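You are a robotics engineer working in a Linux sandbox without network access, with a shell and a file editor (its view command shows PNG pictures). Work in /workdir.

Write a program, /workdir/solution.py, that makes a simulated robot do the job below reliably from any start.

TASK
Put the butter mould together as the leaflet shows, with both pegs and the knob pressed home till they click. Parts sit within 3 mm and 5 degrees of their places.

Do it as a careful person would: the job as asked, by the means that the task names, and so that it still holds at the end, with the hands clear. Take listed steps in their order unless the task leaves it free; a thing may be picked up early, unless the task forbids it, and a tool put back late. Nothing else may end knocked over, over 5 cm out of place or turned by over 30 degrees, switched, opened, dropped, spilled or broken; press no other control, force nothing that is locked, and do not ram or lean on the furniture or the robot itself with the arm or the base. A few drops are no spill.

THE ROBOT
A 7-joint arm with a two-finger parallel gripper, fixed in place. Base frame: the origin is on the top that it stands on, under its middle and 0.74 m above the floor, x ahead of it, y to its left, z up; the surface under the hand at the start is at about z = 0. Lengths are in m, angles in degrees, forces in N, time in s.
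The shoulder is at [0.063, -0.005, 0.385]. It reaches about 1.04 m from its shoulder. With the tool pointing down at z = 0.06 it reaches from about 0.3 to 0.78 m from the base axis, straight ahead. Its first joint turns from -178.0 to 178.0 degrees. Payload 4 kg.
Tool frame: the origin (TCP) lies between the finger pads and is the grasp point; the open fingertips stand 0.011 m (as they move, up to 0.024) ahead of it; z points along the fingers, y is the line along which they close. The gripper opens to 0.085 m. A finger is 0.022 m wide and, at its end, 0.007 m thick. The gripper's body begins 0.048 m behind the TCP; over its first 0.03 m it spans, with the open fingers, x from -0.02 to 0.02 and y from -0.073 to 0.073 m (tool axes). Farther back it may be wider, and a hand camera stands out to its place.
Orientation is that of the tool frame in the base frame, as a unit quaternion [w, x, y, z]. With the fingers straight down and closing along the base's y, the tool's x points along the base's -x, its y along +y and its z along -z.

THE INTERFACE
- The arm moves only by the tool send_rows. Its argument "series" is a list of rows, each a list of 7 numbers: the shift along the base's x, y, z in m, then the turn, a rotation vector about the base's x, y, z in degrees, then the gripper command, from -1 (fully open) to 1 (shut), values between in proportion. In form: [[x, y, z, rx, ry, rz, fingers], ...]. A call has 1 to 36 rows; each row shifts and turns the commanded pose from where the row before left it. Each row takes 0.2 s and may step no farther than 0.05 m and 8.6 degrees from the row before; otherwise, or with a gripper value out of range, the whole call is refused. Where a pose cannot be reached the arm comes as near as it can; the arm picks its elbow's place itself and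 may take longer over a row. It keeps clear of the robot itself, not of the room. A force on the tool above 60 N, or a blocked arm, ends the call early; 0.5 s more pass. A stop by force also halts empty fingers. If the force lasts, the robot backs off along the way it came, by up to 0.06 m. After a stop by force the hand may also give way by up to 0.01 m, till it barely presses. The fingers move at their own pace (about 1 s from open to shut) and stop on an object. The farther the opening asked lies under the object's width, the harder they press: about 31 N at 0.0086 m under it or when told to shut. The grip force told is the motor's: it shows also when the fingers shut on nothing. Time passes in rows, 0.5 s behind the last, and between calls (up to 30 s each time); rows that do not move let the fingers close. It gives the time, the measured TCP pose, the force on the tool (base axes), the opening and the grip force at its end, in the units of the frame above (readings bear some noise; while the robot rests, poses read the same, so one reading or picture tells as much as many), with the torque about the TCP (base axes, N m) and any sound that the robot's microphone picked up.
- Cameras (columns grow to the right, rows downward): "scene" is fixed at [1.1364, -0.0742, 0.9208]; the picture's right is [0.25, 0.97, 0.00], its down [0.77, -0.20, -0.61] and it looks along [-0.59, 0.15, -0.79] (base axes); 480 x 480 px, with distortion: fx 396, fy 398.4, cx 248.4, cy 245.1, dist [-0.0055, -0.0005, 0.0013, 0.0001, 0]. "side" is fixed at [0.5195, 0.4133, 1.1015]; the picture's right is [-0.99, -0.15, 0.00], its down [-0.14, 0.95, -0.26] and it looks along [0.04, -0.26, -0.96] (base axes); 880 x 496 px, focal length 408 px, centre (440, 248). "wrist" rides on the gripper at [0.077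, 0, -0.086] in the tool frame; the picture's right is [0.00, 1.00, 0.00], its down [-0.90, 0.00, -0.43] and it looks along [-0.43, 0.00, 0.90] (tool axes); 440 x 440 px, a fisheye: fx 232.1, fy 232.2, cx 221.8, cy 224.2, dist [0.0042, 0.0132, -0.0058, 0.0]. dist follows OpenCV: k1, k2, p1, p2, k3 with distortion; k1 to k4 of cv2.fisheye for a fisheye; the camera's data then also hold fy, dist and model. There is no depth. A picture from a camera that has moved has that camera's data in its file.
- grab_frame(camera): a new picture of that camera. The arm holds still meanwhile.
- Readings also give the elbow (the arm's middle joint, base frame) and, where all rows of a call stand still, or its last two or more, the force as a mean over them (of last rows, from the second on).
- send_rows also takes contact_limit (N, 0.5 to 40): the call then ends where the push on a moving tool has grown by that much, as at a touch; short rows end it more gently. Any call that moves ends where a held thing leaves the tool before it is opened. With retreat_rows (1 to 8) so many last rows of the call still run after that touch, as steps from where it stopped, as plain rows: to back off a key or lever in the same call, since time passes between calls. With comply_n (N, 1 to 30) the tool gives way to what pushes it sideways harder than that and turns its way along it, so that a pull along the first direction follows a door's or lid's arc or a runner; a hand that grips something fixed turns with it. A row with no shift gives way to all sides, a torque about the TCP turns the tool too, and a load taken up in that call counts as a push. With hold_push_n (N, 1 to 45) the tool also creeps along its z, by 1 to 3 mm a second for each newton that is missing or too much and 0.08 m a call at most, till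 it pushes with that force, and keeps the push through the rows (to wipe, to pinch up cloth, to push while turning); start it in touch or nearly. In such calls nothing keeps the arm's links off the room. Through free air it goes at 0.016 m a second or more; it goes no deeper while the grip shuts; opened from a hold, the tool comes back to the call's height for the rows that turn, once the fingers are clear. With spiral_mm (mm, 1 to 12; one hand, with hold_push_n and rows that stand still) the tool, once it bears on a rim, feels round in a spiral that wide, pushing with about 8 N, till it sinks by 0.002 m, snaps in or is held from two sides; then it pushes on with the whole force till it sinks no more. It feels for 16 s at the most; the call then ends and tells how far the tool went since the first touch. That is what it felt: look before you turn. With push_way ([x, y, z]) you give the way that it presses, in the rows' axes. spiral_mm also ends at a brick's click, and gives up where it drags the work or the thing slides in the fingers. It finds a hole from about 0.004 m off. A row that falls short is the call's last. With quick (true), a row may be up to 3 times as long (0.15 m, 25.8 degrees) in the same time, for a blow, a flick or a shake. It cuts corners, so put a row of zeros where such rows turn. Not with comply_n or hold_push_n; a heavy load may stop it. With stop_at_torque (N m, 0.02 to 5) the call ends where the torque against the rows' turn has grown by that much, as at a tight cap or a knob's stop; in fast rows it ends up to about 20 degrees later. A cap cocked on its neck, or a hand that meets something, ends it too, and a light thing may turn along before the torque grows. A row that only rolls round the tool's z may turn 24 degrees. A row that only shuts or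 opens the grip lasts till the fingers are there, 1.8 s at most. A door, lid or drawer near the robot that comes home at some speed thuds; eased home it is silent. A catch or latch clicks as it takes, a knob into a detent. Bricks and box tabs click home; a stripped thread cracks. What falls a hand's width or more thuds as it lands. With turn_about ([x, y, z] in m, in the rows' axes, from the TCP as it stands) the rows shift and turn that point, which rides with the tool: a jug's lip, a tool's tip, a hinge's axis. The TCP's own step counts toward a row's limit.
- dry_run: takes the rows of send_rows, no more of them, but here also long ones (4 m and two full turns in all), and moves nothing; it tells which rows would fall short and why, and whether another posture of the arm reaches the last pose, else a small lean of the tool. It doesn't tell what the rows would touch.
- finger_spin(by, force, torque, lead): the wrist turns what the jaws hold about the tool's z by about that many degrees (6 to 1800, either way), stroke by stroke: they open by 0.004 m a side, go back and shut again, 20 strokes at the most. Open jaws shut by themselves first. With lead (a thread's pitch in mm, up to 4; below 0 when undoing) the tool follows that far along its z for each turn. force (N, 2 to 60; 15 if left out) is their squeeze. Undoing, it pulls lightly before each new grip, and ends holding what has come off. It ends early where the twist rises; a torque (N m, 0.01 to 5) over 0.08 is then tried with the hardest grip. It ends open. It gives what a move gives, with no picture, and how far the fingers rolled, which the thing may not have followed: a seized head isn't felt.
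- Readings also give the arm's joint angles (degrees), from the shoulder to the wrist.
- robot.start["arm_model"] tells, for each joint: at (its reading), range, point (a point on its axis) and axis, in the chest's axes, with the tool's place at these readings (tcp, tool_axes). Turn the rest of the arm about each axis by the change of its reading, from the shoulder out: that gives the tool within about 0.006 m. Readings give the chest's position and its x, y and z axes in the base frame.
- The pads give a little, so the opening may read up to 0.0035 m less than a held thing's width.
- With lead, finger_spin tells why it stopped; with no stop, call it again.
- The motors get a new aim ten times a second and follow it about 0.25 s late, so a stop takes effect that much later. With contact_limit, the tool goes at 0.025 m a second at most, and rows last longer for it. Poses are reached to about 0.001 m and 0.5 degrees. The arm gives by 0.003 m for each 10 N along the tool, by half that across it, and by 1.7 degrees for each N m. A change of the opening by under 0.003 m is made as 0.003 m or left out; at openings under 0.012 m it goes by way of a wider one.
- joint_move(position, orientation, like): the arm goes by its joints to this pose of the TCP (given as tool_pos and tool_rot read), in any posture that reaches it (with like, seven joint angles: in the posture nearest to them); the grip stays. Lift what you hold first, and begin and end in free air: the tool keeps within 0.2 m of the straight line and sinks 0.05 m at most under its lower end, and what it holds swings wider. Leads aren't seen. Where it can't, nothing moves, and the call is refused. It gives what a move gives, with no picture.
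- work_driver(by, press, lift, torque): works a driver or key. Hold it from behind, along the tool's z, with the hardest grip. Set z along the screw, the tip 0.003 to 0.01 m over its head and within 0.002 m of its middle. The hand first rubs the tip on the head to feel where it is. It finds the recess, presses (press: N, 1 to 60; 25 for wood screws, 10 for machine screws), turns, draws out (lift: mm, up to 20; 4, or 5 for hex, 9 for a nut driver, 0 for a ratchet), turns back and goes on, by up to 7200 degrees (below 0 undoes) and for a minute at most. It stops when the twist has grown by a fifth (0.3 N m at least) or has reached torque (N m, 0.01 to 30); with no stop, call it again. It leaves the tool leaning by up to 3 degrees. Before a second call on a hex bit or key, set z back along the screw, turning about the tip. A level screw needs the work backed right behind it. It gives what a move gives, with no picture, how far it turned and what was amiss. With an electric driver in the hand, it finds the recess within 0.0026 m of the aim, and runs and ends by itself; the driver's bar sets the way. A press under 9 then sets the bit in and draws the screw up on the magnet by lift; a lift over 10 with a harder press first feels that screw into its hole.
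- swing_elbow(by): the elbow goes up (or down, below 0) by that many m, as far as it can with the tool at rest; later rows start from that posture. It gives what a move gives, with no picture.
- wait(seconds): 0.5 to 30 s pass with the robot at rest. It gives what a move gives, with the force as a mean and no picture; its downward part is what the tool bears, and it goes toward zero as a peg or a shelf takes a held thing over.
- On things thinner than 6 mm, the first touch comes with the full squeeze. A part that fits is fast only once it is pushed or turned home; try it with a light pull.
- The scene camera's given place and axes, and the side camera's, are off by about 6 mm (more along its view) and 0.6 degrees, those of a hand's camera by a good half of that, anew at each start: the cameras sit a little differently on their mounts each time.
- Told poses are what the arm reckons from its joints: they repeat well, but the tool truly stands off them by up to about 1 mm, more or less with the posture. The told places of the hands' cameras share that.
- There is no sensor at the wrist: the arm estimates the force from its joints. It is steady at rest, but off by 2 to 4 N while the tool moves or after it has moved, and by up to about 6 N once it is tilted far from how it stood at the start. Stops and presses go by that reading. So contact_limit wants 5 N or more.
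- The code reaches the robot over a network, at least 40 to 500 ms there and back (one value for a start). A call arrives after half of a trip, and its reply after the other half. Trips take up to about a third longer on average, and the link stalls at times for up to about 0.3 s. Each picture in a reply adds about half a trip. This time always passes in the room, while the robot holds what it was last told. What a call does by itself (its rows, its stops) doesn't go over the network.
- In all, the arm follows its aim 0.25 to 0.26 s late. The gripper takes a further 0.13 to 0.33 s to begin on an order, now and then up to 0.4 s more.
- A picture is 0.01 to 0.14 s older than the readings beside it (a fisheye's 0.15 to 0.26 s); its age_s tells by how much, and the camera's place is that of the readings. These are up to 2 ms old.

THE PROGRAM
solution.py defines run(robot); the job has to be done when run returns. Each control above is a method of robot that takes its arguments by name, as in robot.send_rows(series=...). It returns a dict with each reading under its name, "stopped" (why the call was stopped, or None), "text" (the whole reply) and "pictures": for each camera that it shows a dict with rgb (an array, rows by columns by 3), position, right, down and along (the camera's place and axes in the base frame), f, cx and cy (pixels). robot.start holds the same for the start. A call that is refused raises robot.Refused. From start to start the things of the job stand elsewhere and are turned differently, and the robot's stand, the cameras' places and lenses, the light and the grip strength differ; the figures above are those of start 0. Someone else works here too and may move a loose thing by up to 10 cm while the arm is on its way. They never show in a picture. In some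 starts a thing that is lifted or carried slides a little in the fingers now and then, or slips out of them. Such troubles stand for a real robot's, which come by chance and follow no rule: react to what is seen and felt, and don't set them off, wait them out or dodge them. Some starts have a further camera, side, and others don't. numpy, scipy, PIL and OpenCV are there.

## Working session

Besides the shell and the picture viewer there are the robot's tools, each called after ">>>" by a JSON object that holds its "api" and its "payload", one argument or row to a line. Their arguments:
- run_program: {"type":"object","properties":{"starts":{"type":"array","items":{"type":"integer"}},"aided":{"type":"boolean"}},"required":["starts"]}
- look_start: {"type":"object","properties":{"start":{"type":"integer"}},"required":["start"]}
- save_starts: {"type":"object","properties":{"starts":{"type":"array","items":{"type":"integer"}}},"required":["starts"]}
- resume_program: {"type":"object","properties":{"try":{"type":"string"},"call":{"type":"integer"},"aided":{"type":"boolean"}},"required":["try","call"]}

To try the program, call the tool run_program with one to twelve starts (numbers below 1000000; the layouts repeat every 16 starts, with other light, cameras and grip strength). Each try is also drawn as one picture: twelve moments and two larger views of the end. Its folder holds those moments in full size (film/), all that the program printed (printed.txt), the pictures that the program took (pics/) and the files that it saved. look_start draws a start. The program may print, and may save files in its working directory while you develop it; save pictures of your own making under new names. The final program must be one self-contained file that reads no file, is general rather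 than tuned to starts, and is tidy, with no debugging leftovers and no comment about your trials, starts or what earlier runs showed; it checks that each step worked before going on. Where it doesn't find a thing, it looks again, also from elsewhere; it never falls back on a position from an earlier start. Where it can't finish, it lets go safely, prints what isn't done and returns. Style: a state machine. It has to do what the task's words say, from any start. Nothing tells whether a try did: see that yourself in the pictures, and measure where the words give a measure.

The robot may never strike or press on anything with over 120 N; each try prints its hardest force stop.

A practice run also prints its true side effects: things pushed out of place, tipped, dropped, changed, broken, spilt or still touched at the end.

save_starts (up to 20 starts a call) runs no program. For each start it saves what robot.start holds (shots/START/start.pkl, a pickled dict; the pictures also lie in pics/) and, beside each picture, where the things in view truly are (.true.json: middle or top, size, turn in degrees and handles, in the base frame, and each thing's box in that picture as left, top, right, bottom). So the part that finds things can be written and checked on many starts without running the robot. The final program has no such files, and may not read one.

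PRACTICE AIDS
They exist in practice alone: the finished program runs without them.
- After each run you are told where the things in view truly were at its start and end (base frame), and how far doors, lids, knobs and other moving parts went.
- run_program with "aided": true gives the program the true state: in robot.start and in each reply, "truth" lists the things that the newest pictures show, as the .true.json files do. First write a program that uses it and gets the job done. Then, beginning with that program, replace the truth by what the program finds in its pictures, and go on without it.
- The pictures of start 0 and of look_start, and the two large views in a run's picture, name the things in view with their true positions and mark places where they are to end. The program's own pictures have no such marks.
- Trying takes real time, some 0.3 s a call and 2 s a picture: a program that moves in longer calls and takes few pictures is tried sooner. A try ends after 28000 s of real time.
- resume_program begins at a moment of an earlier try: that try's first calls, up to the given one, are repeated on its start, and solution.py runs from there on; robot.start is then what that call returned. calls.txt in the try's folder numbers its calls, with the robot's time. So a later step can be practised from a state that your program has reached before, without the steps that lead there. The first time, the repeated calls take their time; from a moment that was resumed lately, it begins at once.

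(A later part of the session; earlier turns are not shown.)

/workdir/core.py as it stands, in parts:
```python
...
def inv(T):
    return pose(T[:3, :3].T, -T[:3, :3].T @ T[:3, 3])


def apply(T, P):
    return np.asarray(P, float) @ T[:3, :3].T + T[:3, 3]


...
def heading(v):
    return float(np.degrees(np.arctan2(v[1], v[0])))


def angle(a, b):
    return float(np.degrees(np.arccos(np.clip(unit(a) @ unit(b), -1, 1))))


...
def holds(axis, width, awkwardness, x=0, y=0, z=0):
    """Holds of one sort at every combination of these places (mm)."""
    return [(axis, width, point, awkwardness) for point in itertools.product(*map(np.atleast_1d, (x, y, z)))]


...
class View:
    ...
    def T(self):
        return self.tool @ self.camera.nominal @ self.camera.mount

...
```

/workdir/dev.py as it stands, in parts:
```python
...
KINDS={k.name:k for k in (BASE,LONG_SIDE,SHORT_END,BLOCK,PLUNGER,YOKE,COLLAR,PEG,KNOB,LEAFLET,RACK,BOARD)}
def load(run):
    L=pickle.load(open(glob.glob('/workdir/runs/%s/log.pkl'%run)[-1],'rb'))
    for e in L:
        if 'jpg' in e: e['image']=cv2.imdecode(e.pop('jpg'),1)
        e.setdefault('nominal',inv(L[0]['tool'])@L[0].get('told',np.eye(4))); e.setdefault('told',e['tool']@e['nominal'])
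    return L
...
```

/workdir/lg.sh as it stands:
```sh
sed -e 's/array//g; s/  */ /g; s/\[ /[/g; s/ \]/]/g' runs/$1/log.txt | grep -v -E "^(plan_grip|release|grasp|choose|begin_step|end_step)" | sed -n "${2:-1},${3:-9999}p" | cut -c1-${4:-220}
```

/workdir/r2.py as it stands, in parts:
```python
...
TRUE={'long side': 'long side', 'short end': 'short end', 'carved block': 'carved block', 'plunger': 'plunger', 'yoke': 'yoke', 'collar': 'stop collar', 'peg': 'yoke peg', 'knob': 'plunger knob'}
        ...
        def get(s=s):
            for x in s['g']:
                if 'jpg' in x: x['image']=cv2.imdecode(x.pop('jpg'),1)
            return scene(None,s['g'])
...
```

```bash
cd /workdir && n=$(sh lg.sh 021_start40 | grep -n "plunger" | head -1 | cut -d: -f1); sh lg.sh 021_start40 $((n+150)) 9999 170 | grep -v -E "send (9|10|8|11) \{'contact|lowered" | head -120; cat ov.py; python ov.py 021_start40 105 106 108 109 110 113
```

```text
 at [-0.7 -2.5 67.8 -0.1 0.1 0.1]
align peg t820.2 pic 116
 part [8.4 0.1 -2.2 -0.1 -20.9 0.1] TRUE-est [-0.4 0.7 -3.1] tilt 28/0.1 yaw 148.0/88.2
 hole [1.07 1.05]
 mould True [0.86 -0.08 -0.32 -0.25]
 hole [1. 0.63]
 held TRUE-est [-0.9 0.7 -2.9] tilt 28/0.1 yaw 148.0/88.0
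insert peg t824.9 pic 119
 at [-0.4 -1.8 68.4 -0.2 -0.2 0.2]
put_aside peg t850.8 pic 119
carry peg t850.8 pic 119
 stance 4.6 tilt 39 early 14
align peg t853.0 pic 119
 part [8.6 0.2 -2.2 -0.1 -20.9 0.1] TRUE-est [-1. 1.2 -2.3] tilt 29/0.3 yaw 148.0/87.7
 hole [1.19 1.04]
 hole [1.1 0.88]
 held TRUE-est [-0.8 1.2 -2.] tilt 29/0.4 yaw 148.0/88.2
insert peg t857.9 pic 122
 at [-0.3 -2.2 67.9 -0. 0.1 -0.]
align peg t892.3 pic 122
 part [8.7 0.1 -2.2 -0.1 -20.9 0.1] TRUE-est [-0.6 1.4 -2.2] tilt 30/0.1 yaw 148.0/88.1
 hole [1.06 1.1]
 hole [1.07 0.93]
 held TRUE-est [-0.1 1.4 -2.] tilt 30/0.1 yaw 148.0/88.0
insert peg t897.0 pic 125
 at [-0.2 -1.5 68.1 0.2 0.1 0.1]
align peg t923.5 pic 125
 part [8.8 0.2 -2.2 -0.1 -20.8 0.1] TRUE-est [0.3 2.1 -1.7] tilt 32/0.2 yaw 149.0/88.1
 hole [1.11 0.89]
 hole [1.14 0.8]
 held TRUE-est [-0.5 1.8 -1.1] tilt 33/0.4 yaw 149.0/88.1
insert peg t928.4 pic 128
 send 7 {'contact_limit': 8} t954 z146.5 off [-0.3 -0.1 7.1] F [1.7 2.8 2.4] w17.5 STOP row 6: touch 
 send 7 {'contact_limit': 8} t961 z146.1 off [-0.2 -0.1 6.7] F [2.2 2. 3.3] w17.5 STOP row 6: touch 
 at [-1. -2.7 67.8 0. -0.1 -0.3]
put_aside peg t963.8 pic 128
carry peg t963.8 pic 128
 stance 4.6 tilt 39 early 14
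align peg t966.0 pic 128
 part [9.1 0.2 -2.2 -0.1 -20.8 0.1] TRUE-est [-0.3 1.4 -0.6] tilt 35/0.2 yaw 150.0/88.3
 hole [1.54 1.06]
 hole [1.43 0.71]
 held TRUE-est [-0. 2. -0.3] tilt 35/0.0 yaw 149.0/87.7
insert peg t970.8 pic 131
 send 7 {'contact_limit': 8} t977 z145.9 off [-0.2 0.1 6.2] F [1. 3.3 3.4] w17.5 STOP row 6: touch 
 send 7 {'contact_limit': 8} t981 z146.0 off [-0.6 -0.2 6.3] F [1.2 1.3 3.] w17.5 STOP row 5: touch 
 send 7 {'contact_limit': 8} t984 z145.8 off [0.1 0.4 6.1] F [1.3 2.9 2.5] w17.5 STOP row 5: touch 
 send 7 {'contact_limit': 8} t988 z145.8 off [0.5 -0.4 6.1] F [1.9 2.8 3.5] w17.5 STOP row 6: touch 
 send 7 {'contact_limit': 8} t992 z145.8 off [-0.3 -0.2 6.1] F [1.6 3.4 3.1] w17.5 STOP row 5: touch 
 send 7 {'contact_limit': 8} t995 z145.8 off [0.2 -0. 6.1] F [1.3 3.1 4.5] w17.5 STOP row 5: touch 
 at [-0.6 -2.1 68.3 -0.1 0.4 0.1]
align peg t997.8 pic 131
 part [9.6 0.2 -2.1 -0.1 -20.7 0.2] TRUE-est [-0.1 2.3 -0.5] tilt 36/0.4 yaw 150.0/88.2
 hole [1.62 1.03]
 hole [1.49 0.94]
 held TRUE-est [-0.8 2.3 0.] tilt 36/0.3 yaw 150.0/88.1
insert peg t1002.4 pic 134
 send 7 {'contact_limit': 8} t1009 z145.5 off [0. -0.2 5.5] F [1.7 4. 3.4] w17.5 STOP row 6: touch 
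 send 6 {'contact_limit': 8} t1013 z145.7 off [0. 0.3 5.7] F [1. 3.4 4.1] w17.5 STOP row 5: touch 
 send 7 {'contact_limit': 8} t1017 z145.6 off [-0.2 -0. 5.6] F [0.8 2.3 3.3] w17.5 STOP row 5: touch 
 send 7 {'contact_limit': 8} t1021 z145.8 off [-0. -0.4 5.8] F [1.6 3.1 3.6] w17.5 STOP row 6: touch 
 send 7 {'contact_limit': 8} t1024 z145.5 off [0. 0.3 5.5] F [1.6 2.7 3.4] w17.5 STOP row 6: touch 
 send 6 {'contact_limit': 8} t1028 z145.6 off [-0. -0.2 5.6] F [2.1 2.3 3.4] w17.5 STOP row 6: touch 
 send 6 {'contact_limit': 8} t1032 z145.3 off [0. -0.2 5.3] F [0. 2.6 3.6] w17.5 STOP row 5: touch 
 send 6 {'contact_limit': 8} t1036 z145.4 off [-0.3 0.8 5.4] F [0.4 3.1 4.6] w17.5 STOP row 5: touch 
 at [-0.9 -2.8 67.5 0.3 0. 0.3]
align peg t1038.0 pic 134
 part [10. 0.2 -2.1 -0.1 -20.6 0.2] TRUE-est [0. 1.9 0.3] tilt 37/0.3 yaw 150.0/88.3
 hole [1.76 1.03]
 hole [1.73 0.74]
 held TRUE-est [-0.4 1. -0.1] tilt 37/0.2 yaw 150.0/88.0
insert peg t1042.4 pic 137
 send 6 {'contact_limit': 8} t1049 z145.3 off [-0.5 -0.2 5.] F [0.8 2.4 2.7] w17.5 STOP row 6: touch 
 send 6 {'contact_limit': 8} t1053 z145.4 off [0.2 -0.1 5.1] F [2.2 2.6 3.3] w17.5 STOP row 6: touch 
 send 6 {'contact_limit': 8} t1056 z145.4 off [-0.5 0.1 5.1] F [1.8 2.4 3.6] w17.5 STOP row 5: touch 
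 send 6 {'contact_limit': 8} t1060 z145.2 off [0.6 -0.1 4.9] F [1. 2. 2.8] w17.5 STOP row 5: touch 
 send 6 {'contact_limit': 8} t1063 z144.9 off [-0.3 0.6 4.6] F [2.9 1.9 3.9] w17.5 STOP row 5: touch 
 send 6 {'contact_limit': 8} t1067 z144.7 off [0.1 0.1 4.4] F [2.8 3.1 3.1] w17.5 STOP row 6: touch 
 at [0. -2.5 67.7 -0.2 0.1 0.1]
put_aside peg t1069.8 pic 137
carry peg t1069.8 pic 137
 stance 4.6 tilt 39 early 14
align peg t1072.0 pic 137
 part [10.1 0.2 -2.1 -0.1 -20.6 0.2] TRUE-est [-0.4 1.9 0.9] tilt 39/0.2 yaw 151.0/88.1
 hole [1.87 1.1]
 hole [1.75 0.95]
 held TRUE-est [-0.7 1.6 0.8] tilt 39/0.2 yaw 151.0/88.1
insert peg t1076.7 pic 140
 send 6 {'contact_limit': 8} t1084 z144.6 off [0.2 0.1 4.4] F [1. 2.8 2.9] w17.5 STOP row 5: touch 
 send 6 {'contact_limit': 8} t1088 z144.6 off [0.2 0.2 4.4] F [1.4 1. 2.7] w17.5 STOP row 6: touch 
 send 6 {'contact_limit': 8} t1092 z144.5 off [0.1 0.5 4.3] F [1. 3.7 2.1] w17.5 STOP row 6: touch 
 send 6 {'contact_limit': 8} t1095 z144.5 off [0.3 -0.2 4.3] F [1.6 3.2 4.4] w17.5 STOP row 6: touch 
 send 6 {'contact_limit': 8} t1099 z144.6 off [-0.2 0.2 4.4] F [2.4 2.9 3.8] w17.5 STOP row 5: touch 
 send 5 {'contact_limit': 8} t1103 z144.3 off [-0.4 0.1 4.1] F [0.4 3.2 3.] w17.5 STOP row 4: touch 
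 send 6 {'contact_limit': 8} t1106 z144.4 off [-0.4 0.1 4.2] F [2.6 2.6 4.] w17.5 STOP row 6: touch 
 send 6 {'contact_limit': 8} t1110 z144.2 off [0.5 -0.2 4.] F [0.8 2.9 3.3] w17.5 STOP row 6: touch 
 at [-0.8 -3.8 68.2 0.1 0.2 0.1]
align peg t1112.8 pic 140
 part [10.3 0.3 -2.1 -0.1 -20.5 0.2] TRUE-est [-0.7 1.7 0.7] tilt 40/0.1 yaw 151.0/88.1
 hole [2.03 1.28]
 hole [1.99 0.9]
 held TRUE-est [-0.4 1.7 0.6] tilt 40/0.1 yaw 151.0/88.1
insert peg t1117.8 pic 143
 send 5 {'contact_limit': 8} t1125 z144.0 off [0.1 0.2 3.3] F [1.1 2.2 2.6] w17.5 STOP row 5: touch 
 send 5 {'contact_limit': 8} t1128 z144.0 off [-0.1 -0.1 3.3] F [1.8 3.3 4.2] w17.5 STOP row 5: touch 
 send 5 {'contact_limit': 8} t1132 z144.1 off [0.2 -0.1 3.4] F [1.8 2.4 3.4] w17.5 STOP row 5: touch 
 send 5 {'contact_limit': 8} t1136 z144.0 off [-0.2 -0.2 3.3] F [2.8 3.7 3.4] w17.5 STOP row 5: touch 
 send 5 {'contact_limit': 8} t1139 z144.1 off [0.3 0.2 3.4] F [2.2 2.3 4.2] w17.5 STOP row 5: touch 
 send 5 {'contact_limit': 8} t1143 z144.1 off [-0.1 0.3 3.4] F [0.8 2.1 3.6] w17.5 STOP row 5: touch 
 at [-0.1 -2.2 68. 0.2 -0.1 -0.1]
align peg t1145.3 pic 143
 part [11.6 0.3 -2. -0.1 -20.3 0.3] TRUE-est [-0.5 0.5 2.2] tilt 40/0.3 yaw 151.0/87.9
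 hole [2.01 1.36]
 hole [2.02 1.65]
 held TRUE-est [-0.3 1.3 2.5] tilt 40/0.3 yaw 151.0/87.9
insert peg t1150.5 pic 146
 send 3 {'contact_limit': 8} t1161 z144.0 off [-0.5 0.1 2.5] F [1.8 1. 4.2] w17.5 STOP row 3: touch 
 send 5 {'contact_limit': 8} t1164 z144.0 off [0.2 0.2 2.5] F [2.1 3. 4.3] w17.5 STOP row 5: touch 
 send 6 {'contact_limit': 8} t1180 z140.6 off [1.1 -1.7 4.9] F [1.7 2.3 2.3] w17.5 STOP row 5: touch 
 send 7 {'contact_limit': 8} t1184 z139.3 off [-0.2 0.6 3.6] F [2.2 2.3 2.6] w17.5 STOP row 7: touch 
from dev import *
import sys,tools
L=load(sys.argv[1]); ims=[]
for n in sys.argv[2:]:
    e=L[int(n)]; v=view_of(e); im=draw(v,[t for t in things_of(e) if np.linalg.norm(t.middle-v.eye)<.6],3)[:960,120:1200]
    cv2.putText(im,'%s %s'%(n,e['state']),(5,40),0,1.3,(255,255,0),2); ims.append(cv2.resize(im,None,fx=(.5 if len(sys.argv)>6 else .7),fy=(.5 if len(sys.argv)>6 else .7),interpolation=cv2.INTER_AREA))
tools.sheet(ims,min(len(ims),2 if len(ims)<=4 else 3),'/workdir/v/ov.jpg',1)
```

View /workdir/v/ov.jpg

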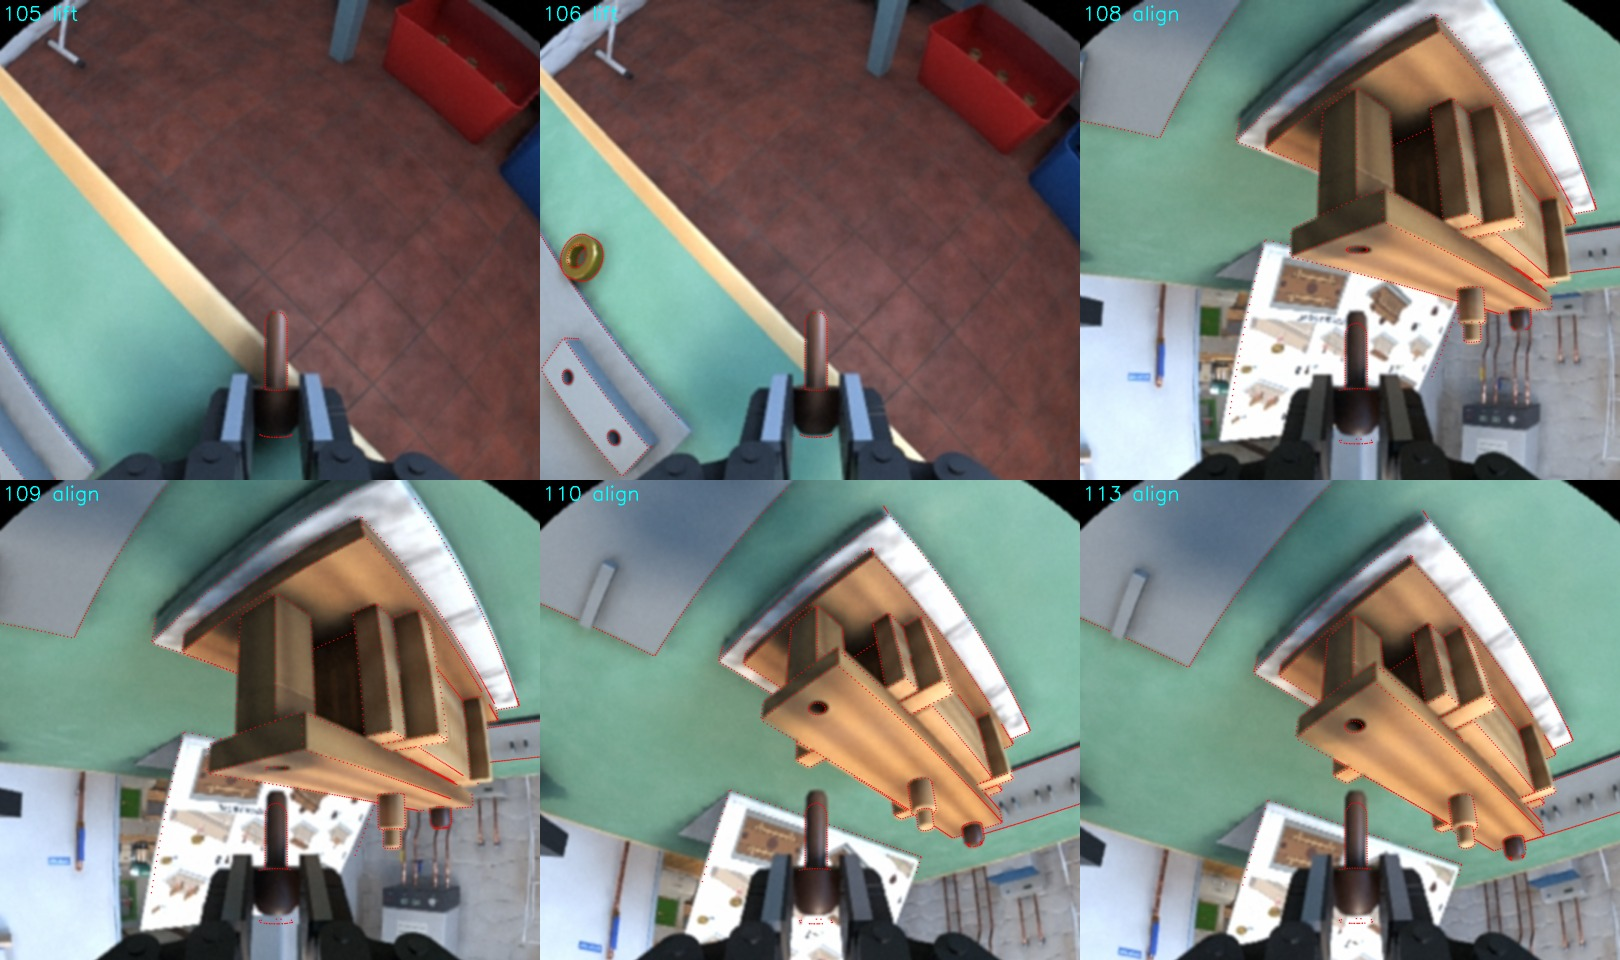

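```bash
cd /workdir && sh lg.sh 021_start40 1 9999 170 | awk '/t1150.5/{f=1} f' | grep -v -E "send [0-9]+ \{'contact_limit': 8|lowered|^ cpu" | head -90; echo ======; sh lg.sh 021_start42 1 9999 190 | awk '/^locate peg/{c++} c>=3' | head -60
```

```text
insert peg t1150.5 pic 146
 at [1.3 1.3 15.8 -0.3 0. -0.1]
press peg t1200.6 pic 146
 send 1 {} t1208 z192.6 off [-0.1 -0.2 -0.4] F [1.1 0.1 -0.3] w0.0 
 send 36 {'contact_limit': 20} t1215 z142.2 off [8.9 1.1 29.3] F [-0.3 -0.1 2.3] w0.0 STOP row 25: touch 
 send 4 {'hold_push_n': 30} t1216 z136.7 off [7.1 0.8 -5.5] F [4.7 0.3 23.3] w0.0 
 send 4 {'hold_push_n': 45} t1218 z126.4 off [1.8 -0.1 -10.3] F [2. 0.2 1.9] w3.1 STOP row 4: the force on the tool passed its limit at 68 N (the readings are from after 
 send 4 {'hold_push_n': 45} t1219 z125.7 off [-0.2 0.6 -0.7] F [-10.6 -3.1 41.3] w0.0 stops so far: 1, the hardest at 68 N
 send 8 {} t1221 z153.0 off [0.1 -0.3 -19.9] F [0.9 -0.6 -0.1] w0.0 stops so far: 1, the hardest at 68 N
 send 6 {} t1223 z193.1 off [0. 0.2 0.2] F [1.2 -0.3 -1.2] w0.0 stops so far: 1, the hardest at 68 N
 send 1 {} t1225 z192.6 off [0.2 0.4 -0.4] F [0. -0.1 -0.9] w85.0 stops so far: 1, the hardest at 68 N
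check peg t1224.9 pic 146
press peg t1224.9 pic 147
 send 3 {} t1226 z192.8 off [0.4 -0.1 0.] F [0.3 0.5 -0.5] w85.0 stops so far: 1, the hardest at 68 N
 send 1 {} t1229 z192.7 off [0.3 0.1 -0.1] F [0.3 0.5 -0.4] w0.0 stops so far: 1, the hardest at 68 N
 send 3 {} t1230 z164.8 off [-0.4 -0.1 0.] F [0.4 0.1 0.1] w0.0 stops so far: 1, the hardest at 68 N
 send 36 {'contact_limit': 20} t1237 z125.7 off [-0.7 0.1 12.9] F [0.3 -0.7 2.] w0.0 STOP row 33: touch stops so far: 1, the hardest at 68 N
 send 4 {'hold_push_n': 30} t1238 z125.6 off [0.1 -0.1 -0.1] F [-6.8 -3. 30.] w0.0 stops so far: 1, the hardest at 68 N
 send 4 {'hold_push_n': 45} t1240 z125.6 off [0. 0. 0.] F [-10.6 -4.3 45.5] w0.0 stops so far: 1, the hardest at 68 N
 send 4 {'hold_push_n': 45} t1241 z125.6 off [0. 0. 0.] F [-10.1 -4.1 43.4] w0.0 stops so far: 1, the hardest at 68 N
 send 7 {} t1243 z153.8 off [0.6 0.3 -19.] F [0.5 0.8 -1.] w0.0 stops so far: 1, the hardest at 68 N
 send 6 {} t1245 z192.8 off [-0.5 -0.3 0.] F [0.7 0. -1.8] w0.0 stops so far: 1, the hardest at 68 N
 send 1 {} t1247 z192.7 off [-0.2 -0.2 -0.1] F [1.3 0.3 -1.1] w85.0 stops so far: 1, the hardest at 68 N
check peg t1246.8 pic 147
inspect peg t1246.8 pic 148
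 send 2 {} t1254 z182.9 off [-0.3 0. 0.3] F [0.4 0.6 1.1] w85.0 stops so far: 1, the hardest at 68 N
 send 2 {} t1255 z200.8 off [-0.3 -0.3 0.3] F [0. -0.5 -1.2] w85.0 stops so far: 1, the hardest at 68 N
 send 7 {} t1257 z200.2 off [-0.4 -0. -0.3] F [0.2 -0.9 1.2] w85.0 stops so far: 1, the hardest at 68 N
 send 2 {} t1258 z210.9 off [-0.1 0.2 0.4] F [0.7 -0.2 -0.3] w85.0 stops so far: 1, the hardest at 68 N
 send 5 {} t1260 z210.0 off [0. 0. -0.5] F [0.3 0.2 1.6] w85.0 stops so far: 1, the hardest at 68 N
 send 5 {} t1261 z197.8 off [-0.1 0.5 0.6] F [0.8 -0.5 2.4] w85.0 stops so far: 1, the hardest at 68 N
 send 7 {} t1263 z180.4 off [0.1 0. -0.4] F [-0.7 1.1 2.4] w85.0 stops so far: 1, the hardest at 68 N
 send 2 {} t1264 z196.8 off [0.3 0.2 -0.1] F [-1.2 0.4 0.] w85.0 stops so far: 1, the hardest at 68 N
 send 5 {} t1266 z197.3 off [-0.5 0.2 0.4] F [0.6 -1.1 0.9] w85.0 stops so far: 1, the hardest at 68 N
 recog 1.55 spot [467. 110. 80.] 6 views (([452., -112., 8.]), 'on mould', ([-57., 162., 8.]), 'up', ([-1. , -0. , 0.04])) TRUE-est [-0.4 1. 0.6] tilt 90/87.8 yaw -64.0/2
inspect peg t1266.0 pic 154
 send 4 {} t1288 z136.2 off [-0. 0.3 0.4] F [0.2 0.5 0.8] w85.0 stops so far: 1, the hardest at 68 N
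 send 3 {} t1289 z132.3 off [0.4 0.8 -0.1] F [-0.6 -1.4 2.5] w85.0 stops so far: 1, the hardest at 68 N
 send 2 {} t1290 z149.9 off [0.2 -0.7 0.7] F [-0.4 0.8 -1.] w85.0 stops so far: 1, the hardest at 68 N
 send 6 {} t1292 z148.9 off [-0.6 -0.1 -0.3] F [-0.8 0.4 0.7] w85.0 stops so far: 1, the hardest at 68 N
 send 6 {} t1294 z145.6 off [0.2 -0. 0.6] F [1.1 -1.1 0.6] w85.0 stops so far: 1, the hardest at 68 N
 send 2 {} t1295 z165.6 off [0.1 -0.2 0.3] F [2.2 -0.5 -0.6] w85.0 stops so far: 1, the hardest at 68 N
 send 3 {} t1299 z125.6 off [0.1 -0. -0.8] F [0.9 -0.4 1.3] w85.0 stops so far: 1, the hardest at 68 N
 send 4 {} t1301 z177.7 off [0.1 -0. 1.1] F [1.2 0.1 -2.] w85.0 stops so far: 1, the hardest at 68 N
 send 3 {} t1306 z136.8 off [-0.1 0.3 0.2] F [0. 0.2 0.8] w85.0 stops so far: 1, the hardest at 68 N
 recog 1.50 spot [452. -112. 20.] 6 views (([452., -111., 9.]), 'on mould', ([-56., 162., 9.]), 'up', ([-1. , -0. , 0.01])) TRUE-est [-0.2 0.5 -0.3] tilt 90/89.3 yaw -64.
assess peg t1305.6 pic 160
 in_place False 238.8 mm 89.3 deg TRUE-est [130. -140.3 0.4] tilt 0/0.0 yaw -92.0/132.9
 plan 28.0 direct False w18 open 28 tilt 1 tcp [20. 0. 37.]
approach peg t1305.6 pic 160
 send 2 {} t1337 z156.7 off [0.3 0.2 -0.] F [0.8 -0.2 -0.2] w85.0 stops so far: 1, the hardest at 68 N
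 send 4 {} t1346 z99.7 off [-0.4 -0.1 -0.1] F [0.9 -0.1 0.7] w85.0 stops so far: 1, the hardest at 68 N
 send 1 {} t1348 z99.9 off [-0.1 -0.1 0.2] F [0.8 -0.2 0.7] w28.1 stops so far: 1, the hardest at 68 N
 send 3 {} t1349 z74.1 off [-0.1 -0.1 -0.7] F [0.6 -0.7 2.1] w28.1 stops so far: 1, the hardest at 68 N
 send 1 {} t1354 z29.9 off [-0.4 0.1 0.1] F [0.2 0. 2.3] w17.5 stops so far: 1, the hardest at 68 N
lift peg t1354.0 pic 161
 send 8 {} t1356 z53.5 off [0.1 -0. -0.3] F [1. 1.8 -1.9] w17.5 stops so far: 1, the hardest at 68 N
 send 7 {} t1358 z103.3 off [-0.5 -0.2 -0.3] F [0.8 1.9 -1.3] w17.5 stops so far: 1, the hardest at 68 N
 part [-0.5 -0. 0.2 0. -0. 0.1] TRUE-est [0.6 0.6 -0.7] tilt 90/89.3 yaw -64.0/-157.3
carry peg t1358.2 pic 163
 stance 25.8 tilt 0 early 14
lay_down peg t1358.2 pic 163
 send 6 {} t1360 z204.2 off [0.3 -0.3 0.7] F [0.1 -0.8 -2.1] w17.5 stops so far: 1, the hardest at 68 N
 send 7 {} t1376 z59.7 off [-0. 0.1 0.3] F [-0.4 -0.2 0.3] w17.5 stops so far: 1, the hardest at 68 N
 send 18 {'contact_limit': 6} t1381 z29.9 off [-0. -0.3 3.5] F [-0.3 0. 2.3] w17.5 STOP row 18: touch stops so far: 1, the hardest at 68 N
 send 1 {} t1382 z29.8 off [0. 0. -0.1] F [-0.3 0. 2.] w27.7 stops so far: 1, the hardest at 68 N
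 send 10 {} t1384 z100.2 off [0.1 0.8 0.3] F [1.3 -0.5 -0.5] w27.7 stops so far: 1, the hardest at 68 N
 send 1 {} t1386 z100.2 off [-0.1 -0. 0.2] F [-0.5 -0.2 -0.8] w84.6 stops so far: 1, the hardest at 68 N
locate peg t1386.1 pic 163
 send 2 {} t1387 z105.3 off [-0.3 -0.4 -0.1] F [0.1 0.2 -1.3] w84.6 stops so far: 1, the hardest at 68 N
 send 2 {} t1392 z105.5 off [-0. -0.1 0.1] F [-0.6 2. -0.8] w84.6 stops so far: 1, the hardest at 68 N
 send 7 {} t1394 z105.8 off [0.1 -0.6 0.4] F [1.2 1.6 0.7] w84.6 stops so far: 1, the hardest at 68 N
 track peg 1.49 [240. 430. 9.] by [0. 0. -0.] TRUE-est [-0.2 -0.1 -0.5] tilt 90/89.4 yaw -90.0/0.3
assess peg t1394.0 pic 165
 in_place False 401.7 mm 89.4 deg TRUE-est [130. -140.3 0.4] tilt 0/0.0 yaw -92.0/132.9
 plan 13.1 direct True w18 open 28 tilt 44 tcp [-19. 0. 44.]
approach peg t1394.0 pic 165
 send 3 {} t1404 z78.0 off [-0.1 0.2 -0.3] F [2.3 -2.3 1.7] w84.6 stops so far: 1, the hardest at 68 N
 send 1 {} t1406 z78.2 off [-0. 0.1 0.1] F [2.3 -2.3 1.7] w27.7 stops so far: 1, the hardest at 68 N
 send 3 {} t1407 z60.7 off [0.1 0. 0.3] F [2. -1.9 0.3] w27.7 stops so far: 1, the hardest at 68 N
 send 1 {} t1412 z28.5 off [-0.3 0.1 0.] F [3.5 -1.3 0.2] w17.5 stops so far: 1, the hardest at 68 N
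lift peg t1412.4 pic 166
 send 8 {} t1415 z52.5 off [0. 0.5 0.] F [2.8 -0.7 0.2] w17.5 stops so far: 1, the hardest at 68 N
 send 7 {} t1417 z102.5 off [0.2 -0.6 0.] F [3.1 -1. -0.8] w17.5 stops so far: 1, the hardest at 68 N
 part [-0.3 0. -0. -0. -0.1 0.] TRUE-est [-0.7 0.5 -0.6] tilt 90/89.4 yaw -90.0/29.0
carry peg t1416.6 pic 168
 send 5 {} t1419 z197.2 off [-0.3 -0.1 0.2] F [2.8 -1. -1.] w17.5 stops so far: 1, the hardest at 68 N
 send 2 {} t1428 z197.1 off [0.2 0. 0.1] F [3.1 4.7 2.3] w17.5 stops so far: 1, the hardest at 68 N
 stance 5.7 tilt 45 early 14
align peg t1428.0 pic 168
======
locate peg t832.3 pic 99
 track peg 0.84 [574. 312. 10.] by [6. 7. 1.] TRUE-est [0.9 -1.1 -1.3] tilt 90/89.7 yaw 21.0/-68.5
inspect peg t843.1 pic 101
 recog 0.99 spot [574. 312. 20.] 6 views (([574., 311., 9.]), 'on mould', ([179., -213., 9.]), 'up', ([-1. , -0. , 0.02])) TRUE-est [1. -0.2 0.2] tilt 90/88.8 yaw 21.0/-68.6
 cpu 14.4
assess peg t863.3 pic 107
 in_place False 244.7 mm 88.8 deg TRUE-est [121.9 -149.6 0.4] tilt 1/0.0 yaw 94.0/129.2
 plan 12.9 direct True w18 open 28 tilt 44 tcp [-19. 0. 44.]
approach peg t863.3 pic 107
locate peg t888.0 pic 108
 track peg 0.96 [574. 311. 9.] by [0. -0. 0.] TRUE-est [0.8 -0.2 -0.2] tilt 90/90.8 yaw 21.0/111.6
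inspect peg t899.5 pic 110
 recog 0.94 spot [574. 311. 20.] 6 views (([574., 311., 9.]), 'on mould', ([179., -213., 9.]), 'up', ([-1. , 0. , 0.01])) TRUE-est [1.1 -0.3 0.1] tilt 90/89.5 yaw 21.0/-68.3
 cpu 12.7
assess peg t923.0 pic 116
 in_place False 244.8 mm 89.5 deg TRUE-est [121.9 -149.6 0.4] tilt 1/0.0 yaw 94.0/129.2
 plan 13.1 direct True w18 open 28 tilt 45 tcp [19. 0. 44.]
approach peg t923.0 pic 116
locate peg t946.5 pic 117
 track peg 0.87 [574. 311. 9.] by [-0. -0. -0.] TRUE-est [1.2 -0.2 0.4] tilt 90/86.9 yaw 21.0/-68.4
inspect peg t962.4 pic 119
 recog 0.94 spot [574. 311. 20.] 6 views (([574., 311., 9.]), 'on mould', ([178., -213., 9.]), 'up', ([-1. , 0. , -0.01])) TRUE-est [0.9 -0.2 0.3] tilt 90/90.4 yaw 21.0/111.7
 cpu 14.2
assess peg t986.9 pic 125
 in_place False 244.8 mm 90.4 deg TRUE-est [121.9 -149.6 0.4] tilt 1/0.0 yaw 94.0/129.2
 plan 13.7 direct True w18 open 28 tilt 45 tcp [-19. 0. 44.]
approach peg t986.9 pic 125
locate peg t1011.9 pic 126
 track peg 0.96 [574. 311. 10.] by [0. 0. 1.] TRUE-est [0.9 -0.3 -0.6] tilt 90/90.5 yaw 21.0/111.8
inspect peg t1021.4 pic 128
 recog 1.07 spot [574. 311. 20.] 6 views (([574., 311., 9.]), 'on mould', ([179., -213., 9.]), 'up', ([-1. , 0. , 0.01])) TRUE-est [1. -0.4 0.1] tilt 90/89.4 yaw 21.0/-68.4
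 cpu 13.4
assess peg t1046.7 pic 134
 in_place False 244.8 mm 89.4 deg TRUE-est [121.9 -149.6 0.4] tilt 1/0.0 yaw 94.0/129.2
 plan 13.7 direct True w18 open 28 tilt 59 tcp [15. 0. 49.]
approach peg t1046.7 pic 134
locate peg t1069.9 pic 135
 track peg 1.01 [574. 311. 8.] by [-0. -0. -0.] TRUE-est [1.1 -0.4 0.5] tilt 90/89.9 yaw 21.0/-68.8
inspect peg t1088.4 pic 137
 recog 0.96 spot [574. 311. 20.] 6 views (([574., 311., 9.]), 'on mould', ([179., -213., 8.]), 'up', ([-1. , 0. , 0.02])) TRUE-est [1.1 -0.3 0.5] tilt 90/89.0 yaw 21.0/-68.3
 cpu 14.8
assess peg t1115.4 pic 143
 in_place False 244.9 mm 89.0 deg TRUE-est [121.9 -149.6 0.4] tilt 1/0.0 yaw 94.0/129.2
 plan 14.0 direct True w18 open 28 tilt 59 tcp [-15. 0. 49.]
approach peg t1115.4 pic 143
 send 1 {} t1151 z25.1 off [-0.4 0.4 0.4] F [-1.7 3. 0.1] w18.0 
lift peg t1150.6 pic 144
 part [-0.1 0.1 -0. -0. -0. 0.] TRUE-est [0.6 -1. -0.6] tilt 90/88.8 yaw 21.0/-79.7
carry peg t1156.0 pic 146
 swing True [37. 35. 0. 99. 29. 64. 45.] [60.8 38.9 37.6 100. 6.6 57.7 67.5] None w18.0
 stance 3.4 tilt 30 early 11
align peg t1166.7 pic 146
FORCED DROP align
 held TRUE-est [0.6 -1. -0.6] tilt 90/88.8 yaw 21.0/-79.7
recover peg t1170.9 pic 146
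 send 1 {} t1172 z231.9 off [0. 0.1 0.2] F [-0.9 0.9 -1.] w0.0 
inspect peg t1177.4 pic 146
 recog 1.12 spot [461. 112. 80.] 6 views (([459., 113., 113.]), 'on mould', ([98., 1., 113.]), 'up', ([-0.13, 0. , 0.99])) TRUE-est [1.2 -0.5 -0.8] tilt 11/7.4 yaw -6.0/158.7
 cpu 13.3
assess peg t1199.8 pic 152
```

```bash
cd /workdir && cat s2.py; grep -h SLID runs/01[5-9]*/log.txt runs/02*/log.txt | sed -e 's/  */ /g' | cut -c1-150; grep -c SLID runs/01[5-9]*/log.txt runs/02*/log.txt | grep -v ":0"
```

```text
from dev import *
import sys,time
names={'collar':'stop collar','peg':'yoke peg','knob':'plunger knob'}
for run in sys.argv[1:]:
    L=load(run)
    for e in L:
        if e['state'] in('lift','align') and e['grip'] is not None and 'plan_grip' in e:
            k=KINDS[e['part']]; v=view_of(e); seat=inv(e['plan_grip']); down=-v.tool[2,:3]
            if e['state']=='lift': lk=Likeness(v.from_hand(),k,seat); continue
            pads=shift(z=fingertip(e['width'])-10*MM)@spin(Y,heading((down[2],down[0])))
            t0=time.time(); mv=lk.slide(v.from_hand(),pads); d=lk.debug
            print(run[4:],e['n'],k.name[:7],'still %.2f other %.2f'%d[:2],d[2],'%.2f'%d[3],'SLID' if mv is not None else '', len(lk.pixels),'%.1f'%(time.time()-t0))
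 part SLID [-0.2 0.5 1.5 -0. -1.1 0.2] TRUE-est [-0.5 -0.8 1.7] tilt 0/1.1 yaw -30.0/149.5
 part SLID [-1.4 0. 3.9 0.2 -0.2 -0. ] TRUE-est [ 0.7 -1.2 1.1] tilt 1/1.1 yaw 136.0/-44.4
 part SLID [-0.6 -0.2 2. -0.1 2.8 -0.4] TRUE-est [-1. -2. 1.3] tilt 0/2.7 yaw -132.0/-131.7
 part SLID [-0.2 0.1 -0.8 0.1 -0.3 0.1] TRUE-est [ 1. 0.4 -1. ] tilt 3/2.9 yaw 48.0/47.6
 part SLID [ 0.6 -0.2 2.1 -0.2 -1.5 0. ] TRUE-est [-0.9 0.4 1.5] tilt 0/1.5 yaw 134.0/134.2
 part SLID [ 0.2 -0.2 6. 0. -0.2 0.2] TRUE-est [ 0.3 -0.6 -0.4] tilt 0/179.8 yaw -42.0/-42.1
 part SLID [ 0.3 0.5 1.5 -0. -1.5 0.1] TRUE-est [-0.2 0.5 1.5] tilt 0/1.4 yaw 134.0/133.6
 part SLID [-0. -0.8 0.5 0.3 0.4 -0. ] TRUE-est [-0.2 -0.6 0.6] tilt 2/2.2 yaw -40.0/-40.2
 part SLID [-0.1 -0.4 -2.2 0.1 2.3 -0.1] TRUE-est [ 1. -0.5 -2.3] tilt 0/1.9 yaw 140.0/139.9
 part SLID [-0.5 -0.6 1.6 0.3 -0.3 0.1] TRUE-est [ 0.9 -0.3 1.3] tilt 2/2.7 yaw -41.0/-40.8
 part SLID [-0.1 -0. -0.3 0.2 0.9 0.1] TRUE-est [ 0.3 0.1 -0.1] tilt 0/1.0 yaw 140.0/139.8
 part SLID [ 0.5 0.5 -0.9 -0. 0.9 0.3] TRUE-est [ 0.8 -0.4 -0.6] tilt 0/0.9 yaw -41.0/139.0
 part SLID [ 0.8 -0.2 2. -0.3 -0. -0.2] TRUE-est [ 0.2 -0. 1.9] tilt 1/1.2 yaw 140.0/-39.7
 part SLID [ 1.1 -0.2 -0.7 -0.2 -0.1 0. ] TRUE-est [-0.1 0.5 -0.6] tilt 0/0.2 yaw 139.0/-40.9
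 part SLID [ 2.8 0.2 2.8 -0.3 -2.2 0.1] TRUE-est [0.5 1.2 1.7] tilt 1/2.3 yaw 17.0/94.7
 part SLID [-0.3 -0.3 1.8 0.1 2.5 0.1] TRUE-est [ 0.5 -0.7 0.1] tilt 3/4.7 yaw -88.0/-10.9
 part SLID [ 3.5 -0.2 -3.4 0. -2.6 -0. ] TRUE-est [-3.2 0.3 -3.4] tilt 0/2.7 yaw -125.0/0.0
 part SLID [ 0.2 -0.2 2. 0.1 -1.7 -0. ] TRUE-est [0.7 0.3 2.3] tilt 0/1.8 yaw 46.0/46.2
 part SLID [-2.7 -0.5 1.4 0.1 -0.2 -0.2] TRUE-est [-0.8 1.3 1.2] tilt 90/88.3 yaw 43.0/126.6
 part SLID [-2.3 -0. 0.4 0. 6.6 -0. ] TRUE-est [-0.5 0.4 -0.6] tilt 0/6.6 yaw -69.0/-59.2
 part SLID [ 2.8 0.1 1.1 -0.1 -6.4 -0. ] TRUE-est [-0.1 -0. -1.2] tilt 1/6.4 yaw -70.0/121.1
 part SLID [ 4.5 -0. 3.2 0.2 -6.5 -0.1] TRUE-est [-0. 1.4 1.6] tilt 6/0.5 yaw 65.0/-104.3
 part SLID [-0.8 0.1 3.7 -0. -0.4 -0.1] TRUE-est [ 2.1 -1.1 0.8] tilt 6/6.0 yaw -40.0/151.1
 part SLID [-2.8 0.4 1.6 -0.1 1.1 0.1] TRUE-est [ 0.5 -0. 0.1] tilt 1/1.0 yaw 91.0/-74.2
 part SLID [ 1.6 0.1 0.8 -0. -6.4 0. ] TRUE-est [1. 0.7 0.7] tilt 0/173.6 yaw -18.0/15.9
 part SLID [-1.3 0. 2.6 0. 15. 0. ] TRUE-est [ 0.6 -3.3 0.5] tilt 0/14.9 yaw 171.0/90.9
 part SLID [-2.3 -0.1 1.7 0.1 3. -0.1] TRUE-est [-0.7 1.9 -1.2] tilt 90/85.0 yaw -180.0/-161.9
 part SLID [-3.7 -0.1 1.8 0.2 11.1 -0.2] TRUE-est [-1.7 2. -0.4] tilt 5/8.2 yaw 50.0/135.6
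 part SLID [-0.2 -0.3 1.2 0.1 5.1 -0.1] TRUE-est [-0.1 -2. -0.1] tilt 2/5.2 yaw -162.0/-89.1
 part SLID [ 0.2 0. 10. -0. 0. 0.2] TRUE-est [-0. 0.3 -1.2] tilt 1/0.1 yaw 134.0/-46.0
 part SLID [-0.1 0.1 4.7 0. 0.2 -0. ] TRUE-est [-1.4 -0. -1.3] tilt 0/0.1 yaw -134.0/-134.0
 part SLID [ 0.4 0.1 -0.2 0. -6.8 -0.1] TRUE-est [1.6 1.6 0.2] tilt 5/6.4 yaw 40.0/40.5
 part SLID [ 0.9 0. 1.1 -0. -3. -0. ] TRUE-est [0.1 1. 0.7] tilt 5/176.9 yaw 45.0/45.3
 part SLID [ 4.1 0. 1. -0. -18.4 -0.1] TRUE-est [1.3 1.8 1.9] tilt 18/165.2 yaw 45.0/45.4
 part SLID [ 8.8 0.1 2.6 0. -34.3 -0.1] TRUE-est [0.9 1.1 4. ] tilt 19/164.4 yaw 45.0/45.5
 part SLID [ 2.1 0.2 8.3 -0. 10.1 0.1] TRUE-est [ 0.1 -1.3 9. ] tilt 0/10.0 yaw 72.0/104.2
 part SLID [10.8 0.2 17. -0. 38.1 0.1] TRUE-est [ 0.3 -10.5 26.8] tilt 10/27.9 yaw 57.0/89.7
 part SLID [-0.8 0.1 10.5 -0. 0. 0. ] TRUE-est [-2. 8.6 3.4] tilt 1/0.1 yaw 37.0/104.7
 part SLID [-2.1 0.1 9.7 -0. 0. 0. ] TRUE-est [-2.1 9.1 1.1] tilt 1/0.3 yaw 37.0/104.8
 part SLID [ 8.6 0.1 3.9 -0.1 -28. 0.2] TRUE-est [-0.6 4.1 -2.1] tilt 1/27.9 yaw 71.0/104.6
 part SLID [ 12. 0.1 5.9 -0.1 -28. 0.2] TRUE-est [-0.8 2.1 2.9] tilt 29/0.1 yaw 68.0/104.8
 part SLID [ 8. 0.2 -2.2 -0.1 -21. 0.1] TRUE-est [-0.2 -1.6 -3. ] tilt 2/20.9 yaw 145.0/87.8
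 part SLID [ 4.8 0. 12.2 -0. 20.9 0. ] TRUE-est [-0.3 -4.4 17. ] tilt 1/21.0 yaw -126.0/-92.1
 part SLID [15.9 0. 16.5 0. 48.9 0. ] TRUE-est [ 2.4 -11.1 36. ] tilt 20/28.1 yaw -112.0/-77.0
 part SLID [-0.1 0. 8.1 0. 0.3 -0. ] TRUE-est [-0. -0.7 0.9] tilt 1/0.2 yaw 135.0/-44.9
 part SLID [ 1.8 0. 4.6 -0. -0. 0.1] TRUE-est [-0.3 -0. 1.3] tilt 0/0.1 yaw 45.0/44.9
 part SLID [-2.7 -0. -1.5 0. -0. 0. ] TRUE-est [-1.2 -2.6 -4.9] tilt 2/0.1 yaw 86.0/74.9
 part SLID [ -1.3 -0. -4.3 -0. -21. 0. ] TRUE-est [ -0.6 -0.1 -13.7] tilt 2/21.1 yaw 86.0/75.0
runs/015_start0/log.txt:2
runs/015_start1/log.txt:4
runs/015_start11/log.txt:11
runs/015_start15/log.txt:12
runs/017_start33/log.txt:1
runs/017_start47/log.txt:1
runs/018_start35/log.txt:1
runs/018_start36/log.txt:3
runs/021_start39/log.txt:6
runs/021_start40/log.txt:3
runs/021_start41/log.txt:4
```

```bash
cd /workdir && cat > h0.py <<'P'
"""collects all holds (lift + align pictures) with the true centre in the tool frame -> v/holds.pkl"""
from r2 import *
out=[]
for f in sorted(glob.glob('runs/01[5-9]*/log.pkl')+glob.glob('runs/0[2-9]*/log.pkl')):
    run=f.split('/')[1]
    try: L=pickle.load(open(f,'rb'))
    except Exception as x: print(run,x); continue
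    cur=None; prev=None
    for e in L:
        if 'jpg' not in e or 'plan_grip' not in e or 'nominal' not in e: continue
        if e['state']=='lift' and prev!='lift': cur=dict(run=run,part=e['part'],shots=[]); out.append(cur)
        prev=e['state']
        if e['state'] in('lift','align') and cur is not None and e['plan_grip'] is not None:
            k=KINDS[e['part']]; est=apply(e['tool']@inv(e['plan_grip']),k.middle)
            tr=[t for t in e['truth'] or [] if t['name']==TRUE[k.name]]
            t=min(tr,key=lambda t:np.linalg.norm(t['centre']-est)) if tr else None
            if t is not None and np.linalg.norm(t['centre']-est)>.04: t=None
            e=dict(e); e['true']=t; e.pop('truth'); e['told']=e['tool']@e['nominal']; cur['shots'].append(e)
pickle.dump(out,open('v/holds.pkl','wb')); print(len(out),sum(len(h['shots']) for h in out))
for h in out:
    S=h['shots']; c=[None if e['true'] is None else apply(inv(e['tool']),e['true']['centre']) for e in S]
    if c[0] is None: continue
    last=c[0]
    for e,p,b in zip(S[1:],c[1:],S):
        if p is None: continue
        d=(p-last)*1e3
        if np.linalg.norm(d)>1.9:
            k=KINDS[h['part']]; T=e['tool']@inv(e['plan_grip'])
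            print(h['run'][2:],e['n'],h['part'],e['state'],'d',d.round(1),'way %.0f'%heading((d[2],d[0])),'down %.0f->%.0f'%tuple(heading((-x['tool'][2,2],-x['tool'][2,0])) for x in (b,e)),'tilt',e['true'].get('tilt'),'/%.0f'%angle(T[:3,2],Z))
        last=p
P
python h0.py 2>&1 | cut -c1-140 | head -90
```

```text
151 633
7_start33 26 long side lift d [-1.  -0.3 10.8] way -5 down 0->0 tilt 1 /0
7_start47 22 carved block align d [ 0.2 -0.6  5.7] way 2 down 0->0 tilt 0 /0
8_start35 188 short end align d [ 0.  -0.3 -3.4] way 180 down -1->-0 tilt 5 /1
8_start36 205 yoke align d [ 1.  -0.5 -2.1] way 154 down -3->-4 tilt 18 /176
1_start41 26 carved block align d [0.5 0.7 7.2] way 4 down -0->1 tilt 1 /1
1_start41 37 long side align d [ 0.1 -0.2  2.4] way 1 down -0->-0 tilt 0 /0
1_start41 63 short end align d [ 1.4 -0.1  4.4] way 18 down 22->22 tilt 0 /0
1_start41 123 peg align d [-0.1  0.   2.6] way -2 down -41->60 tilt 2 /0
```

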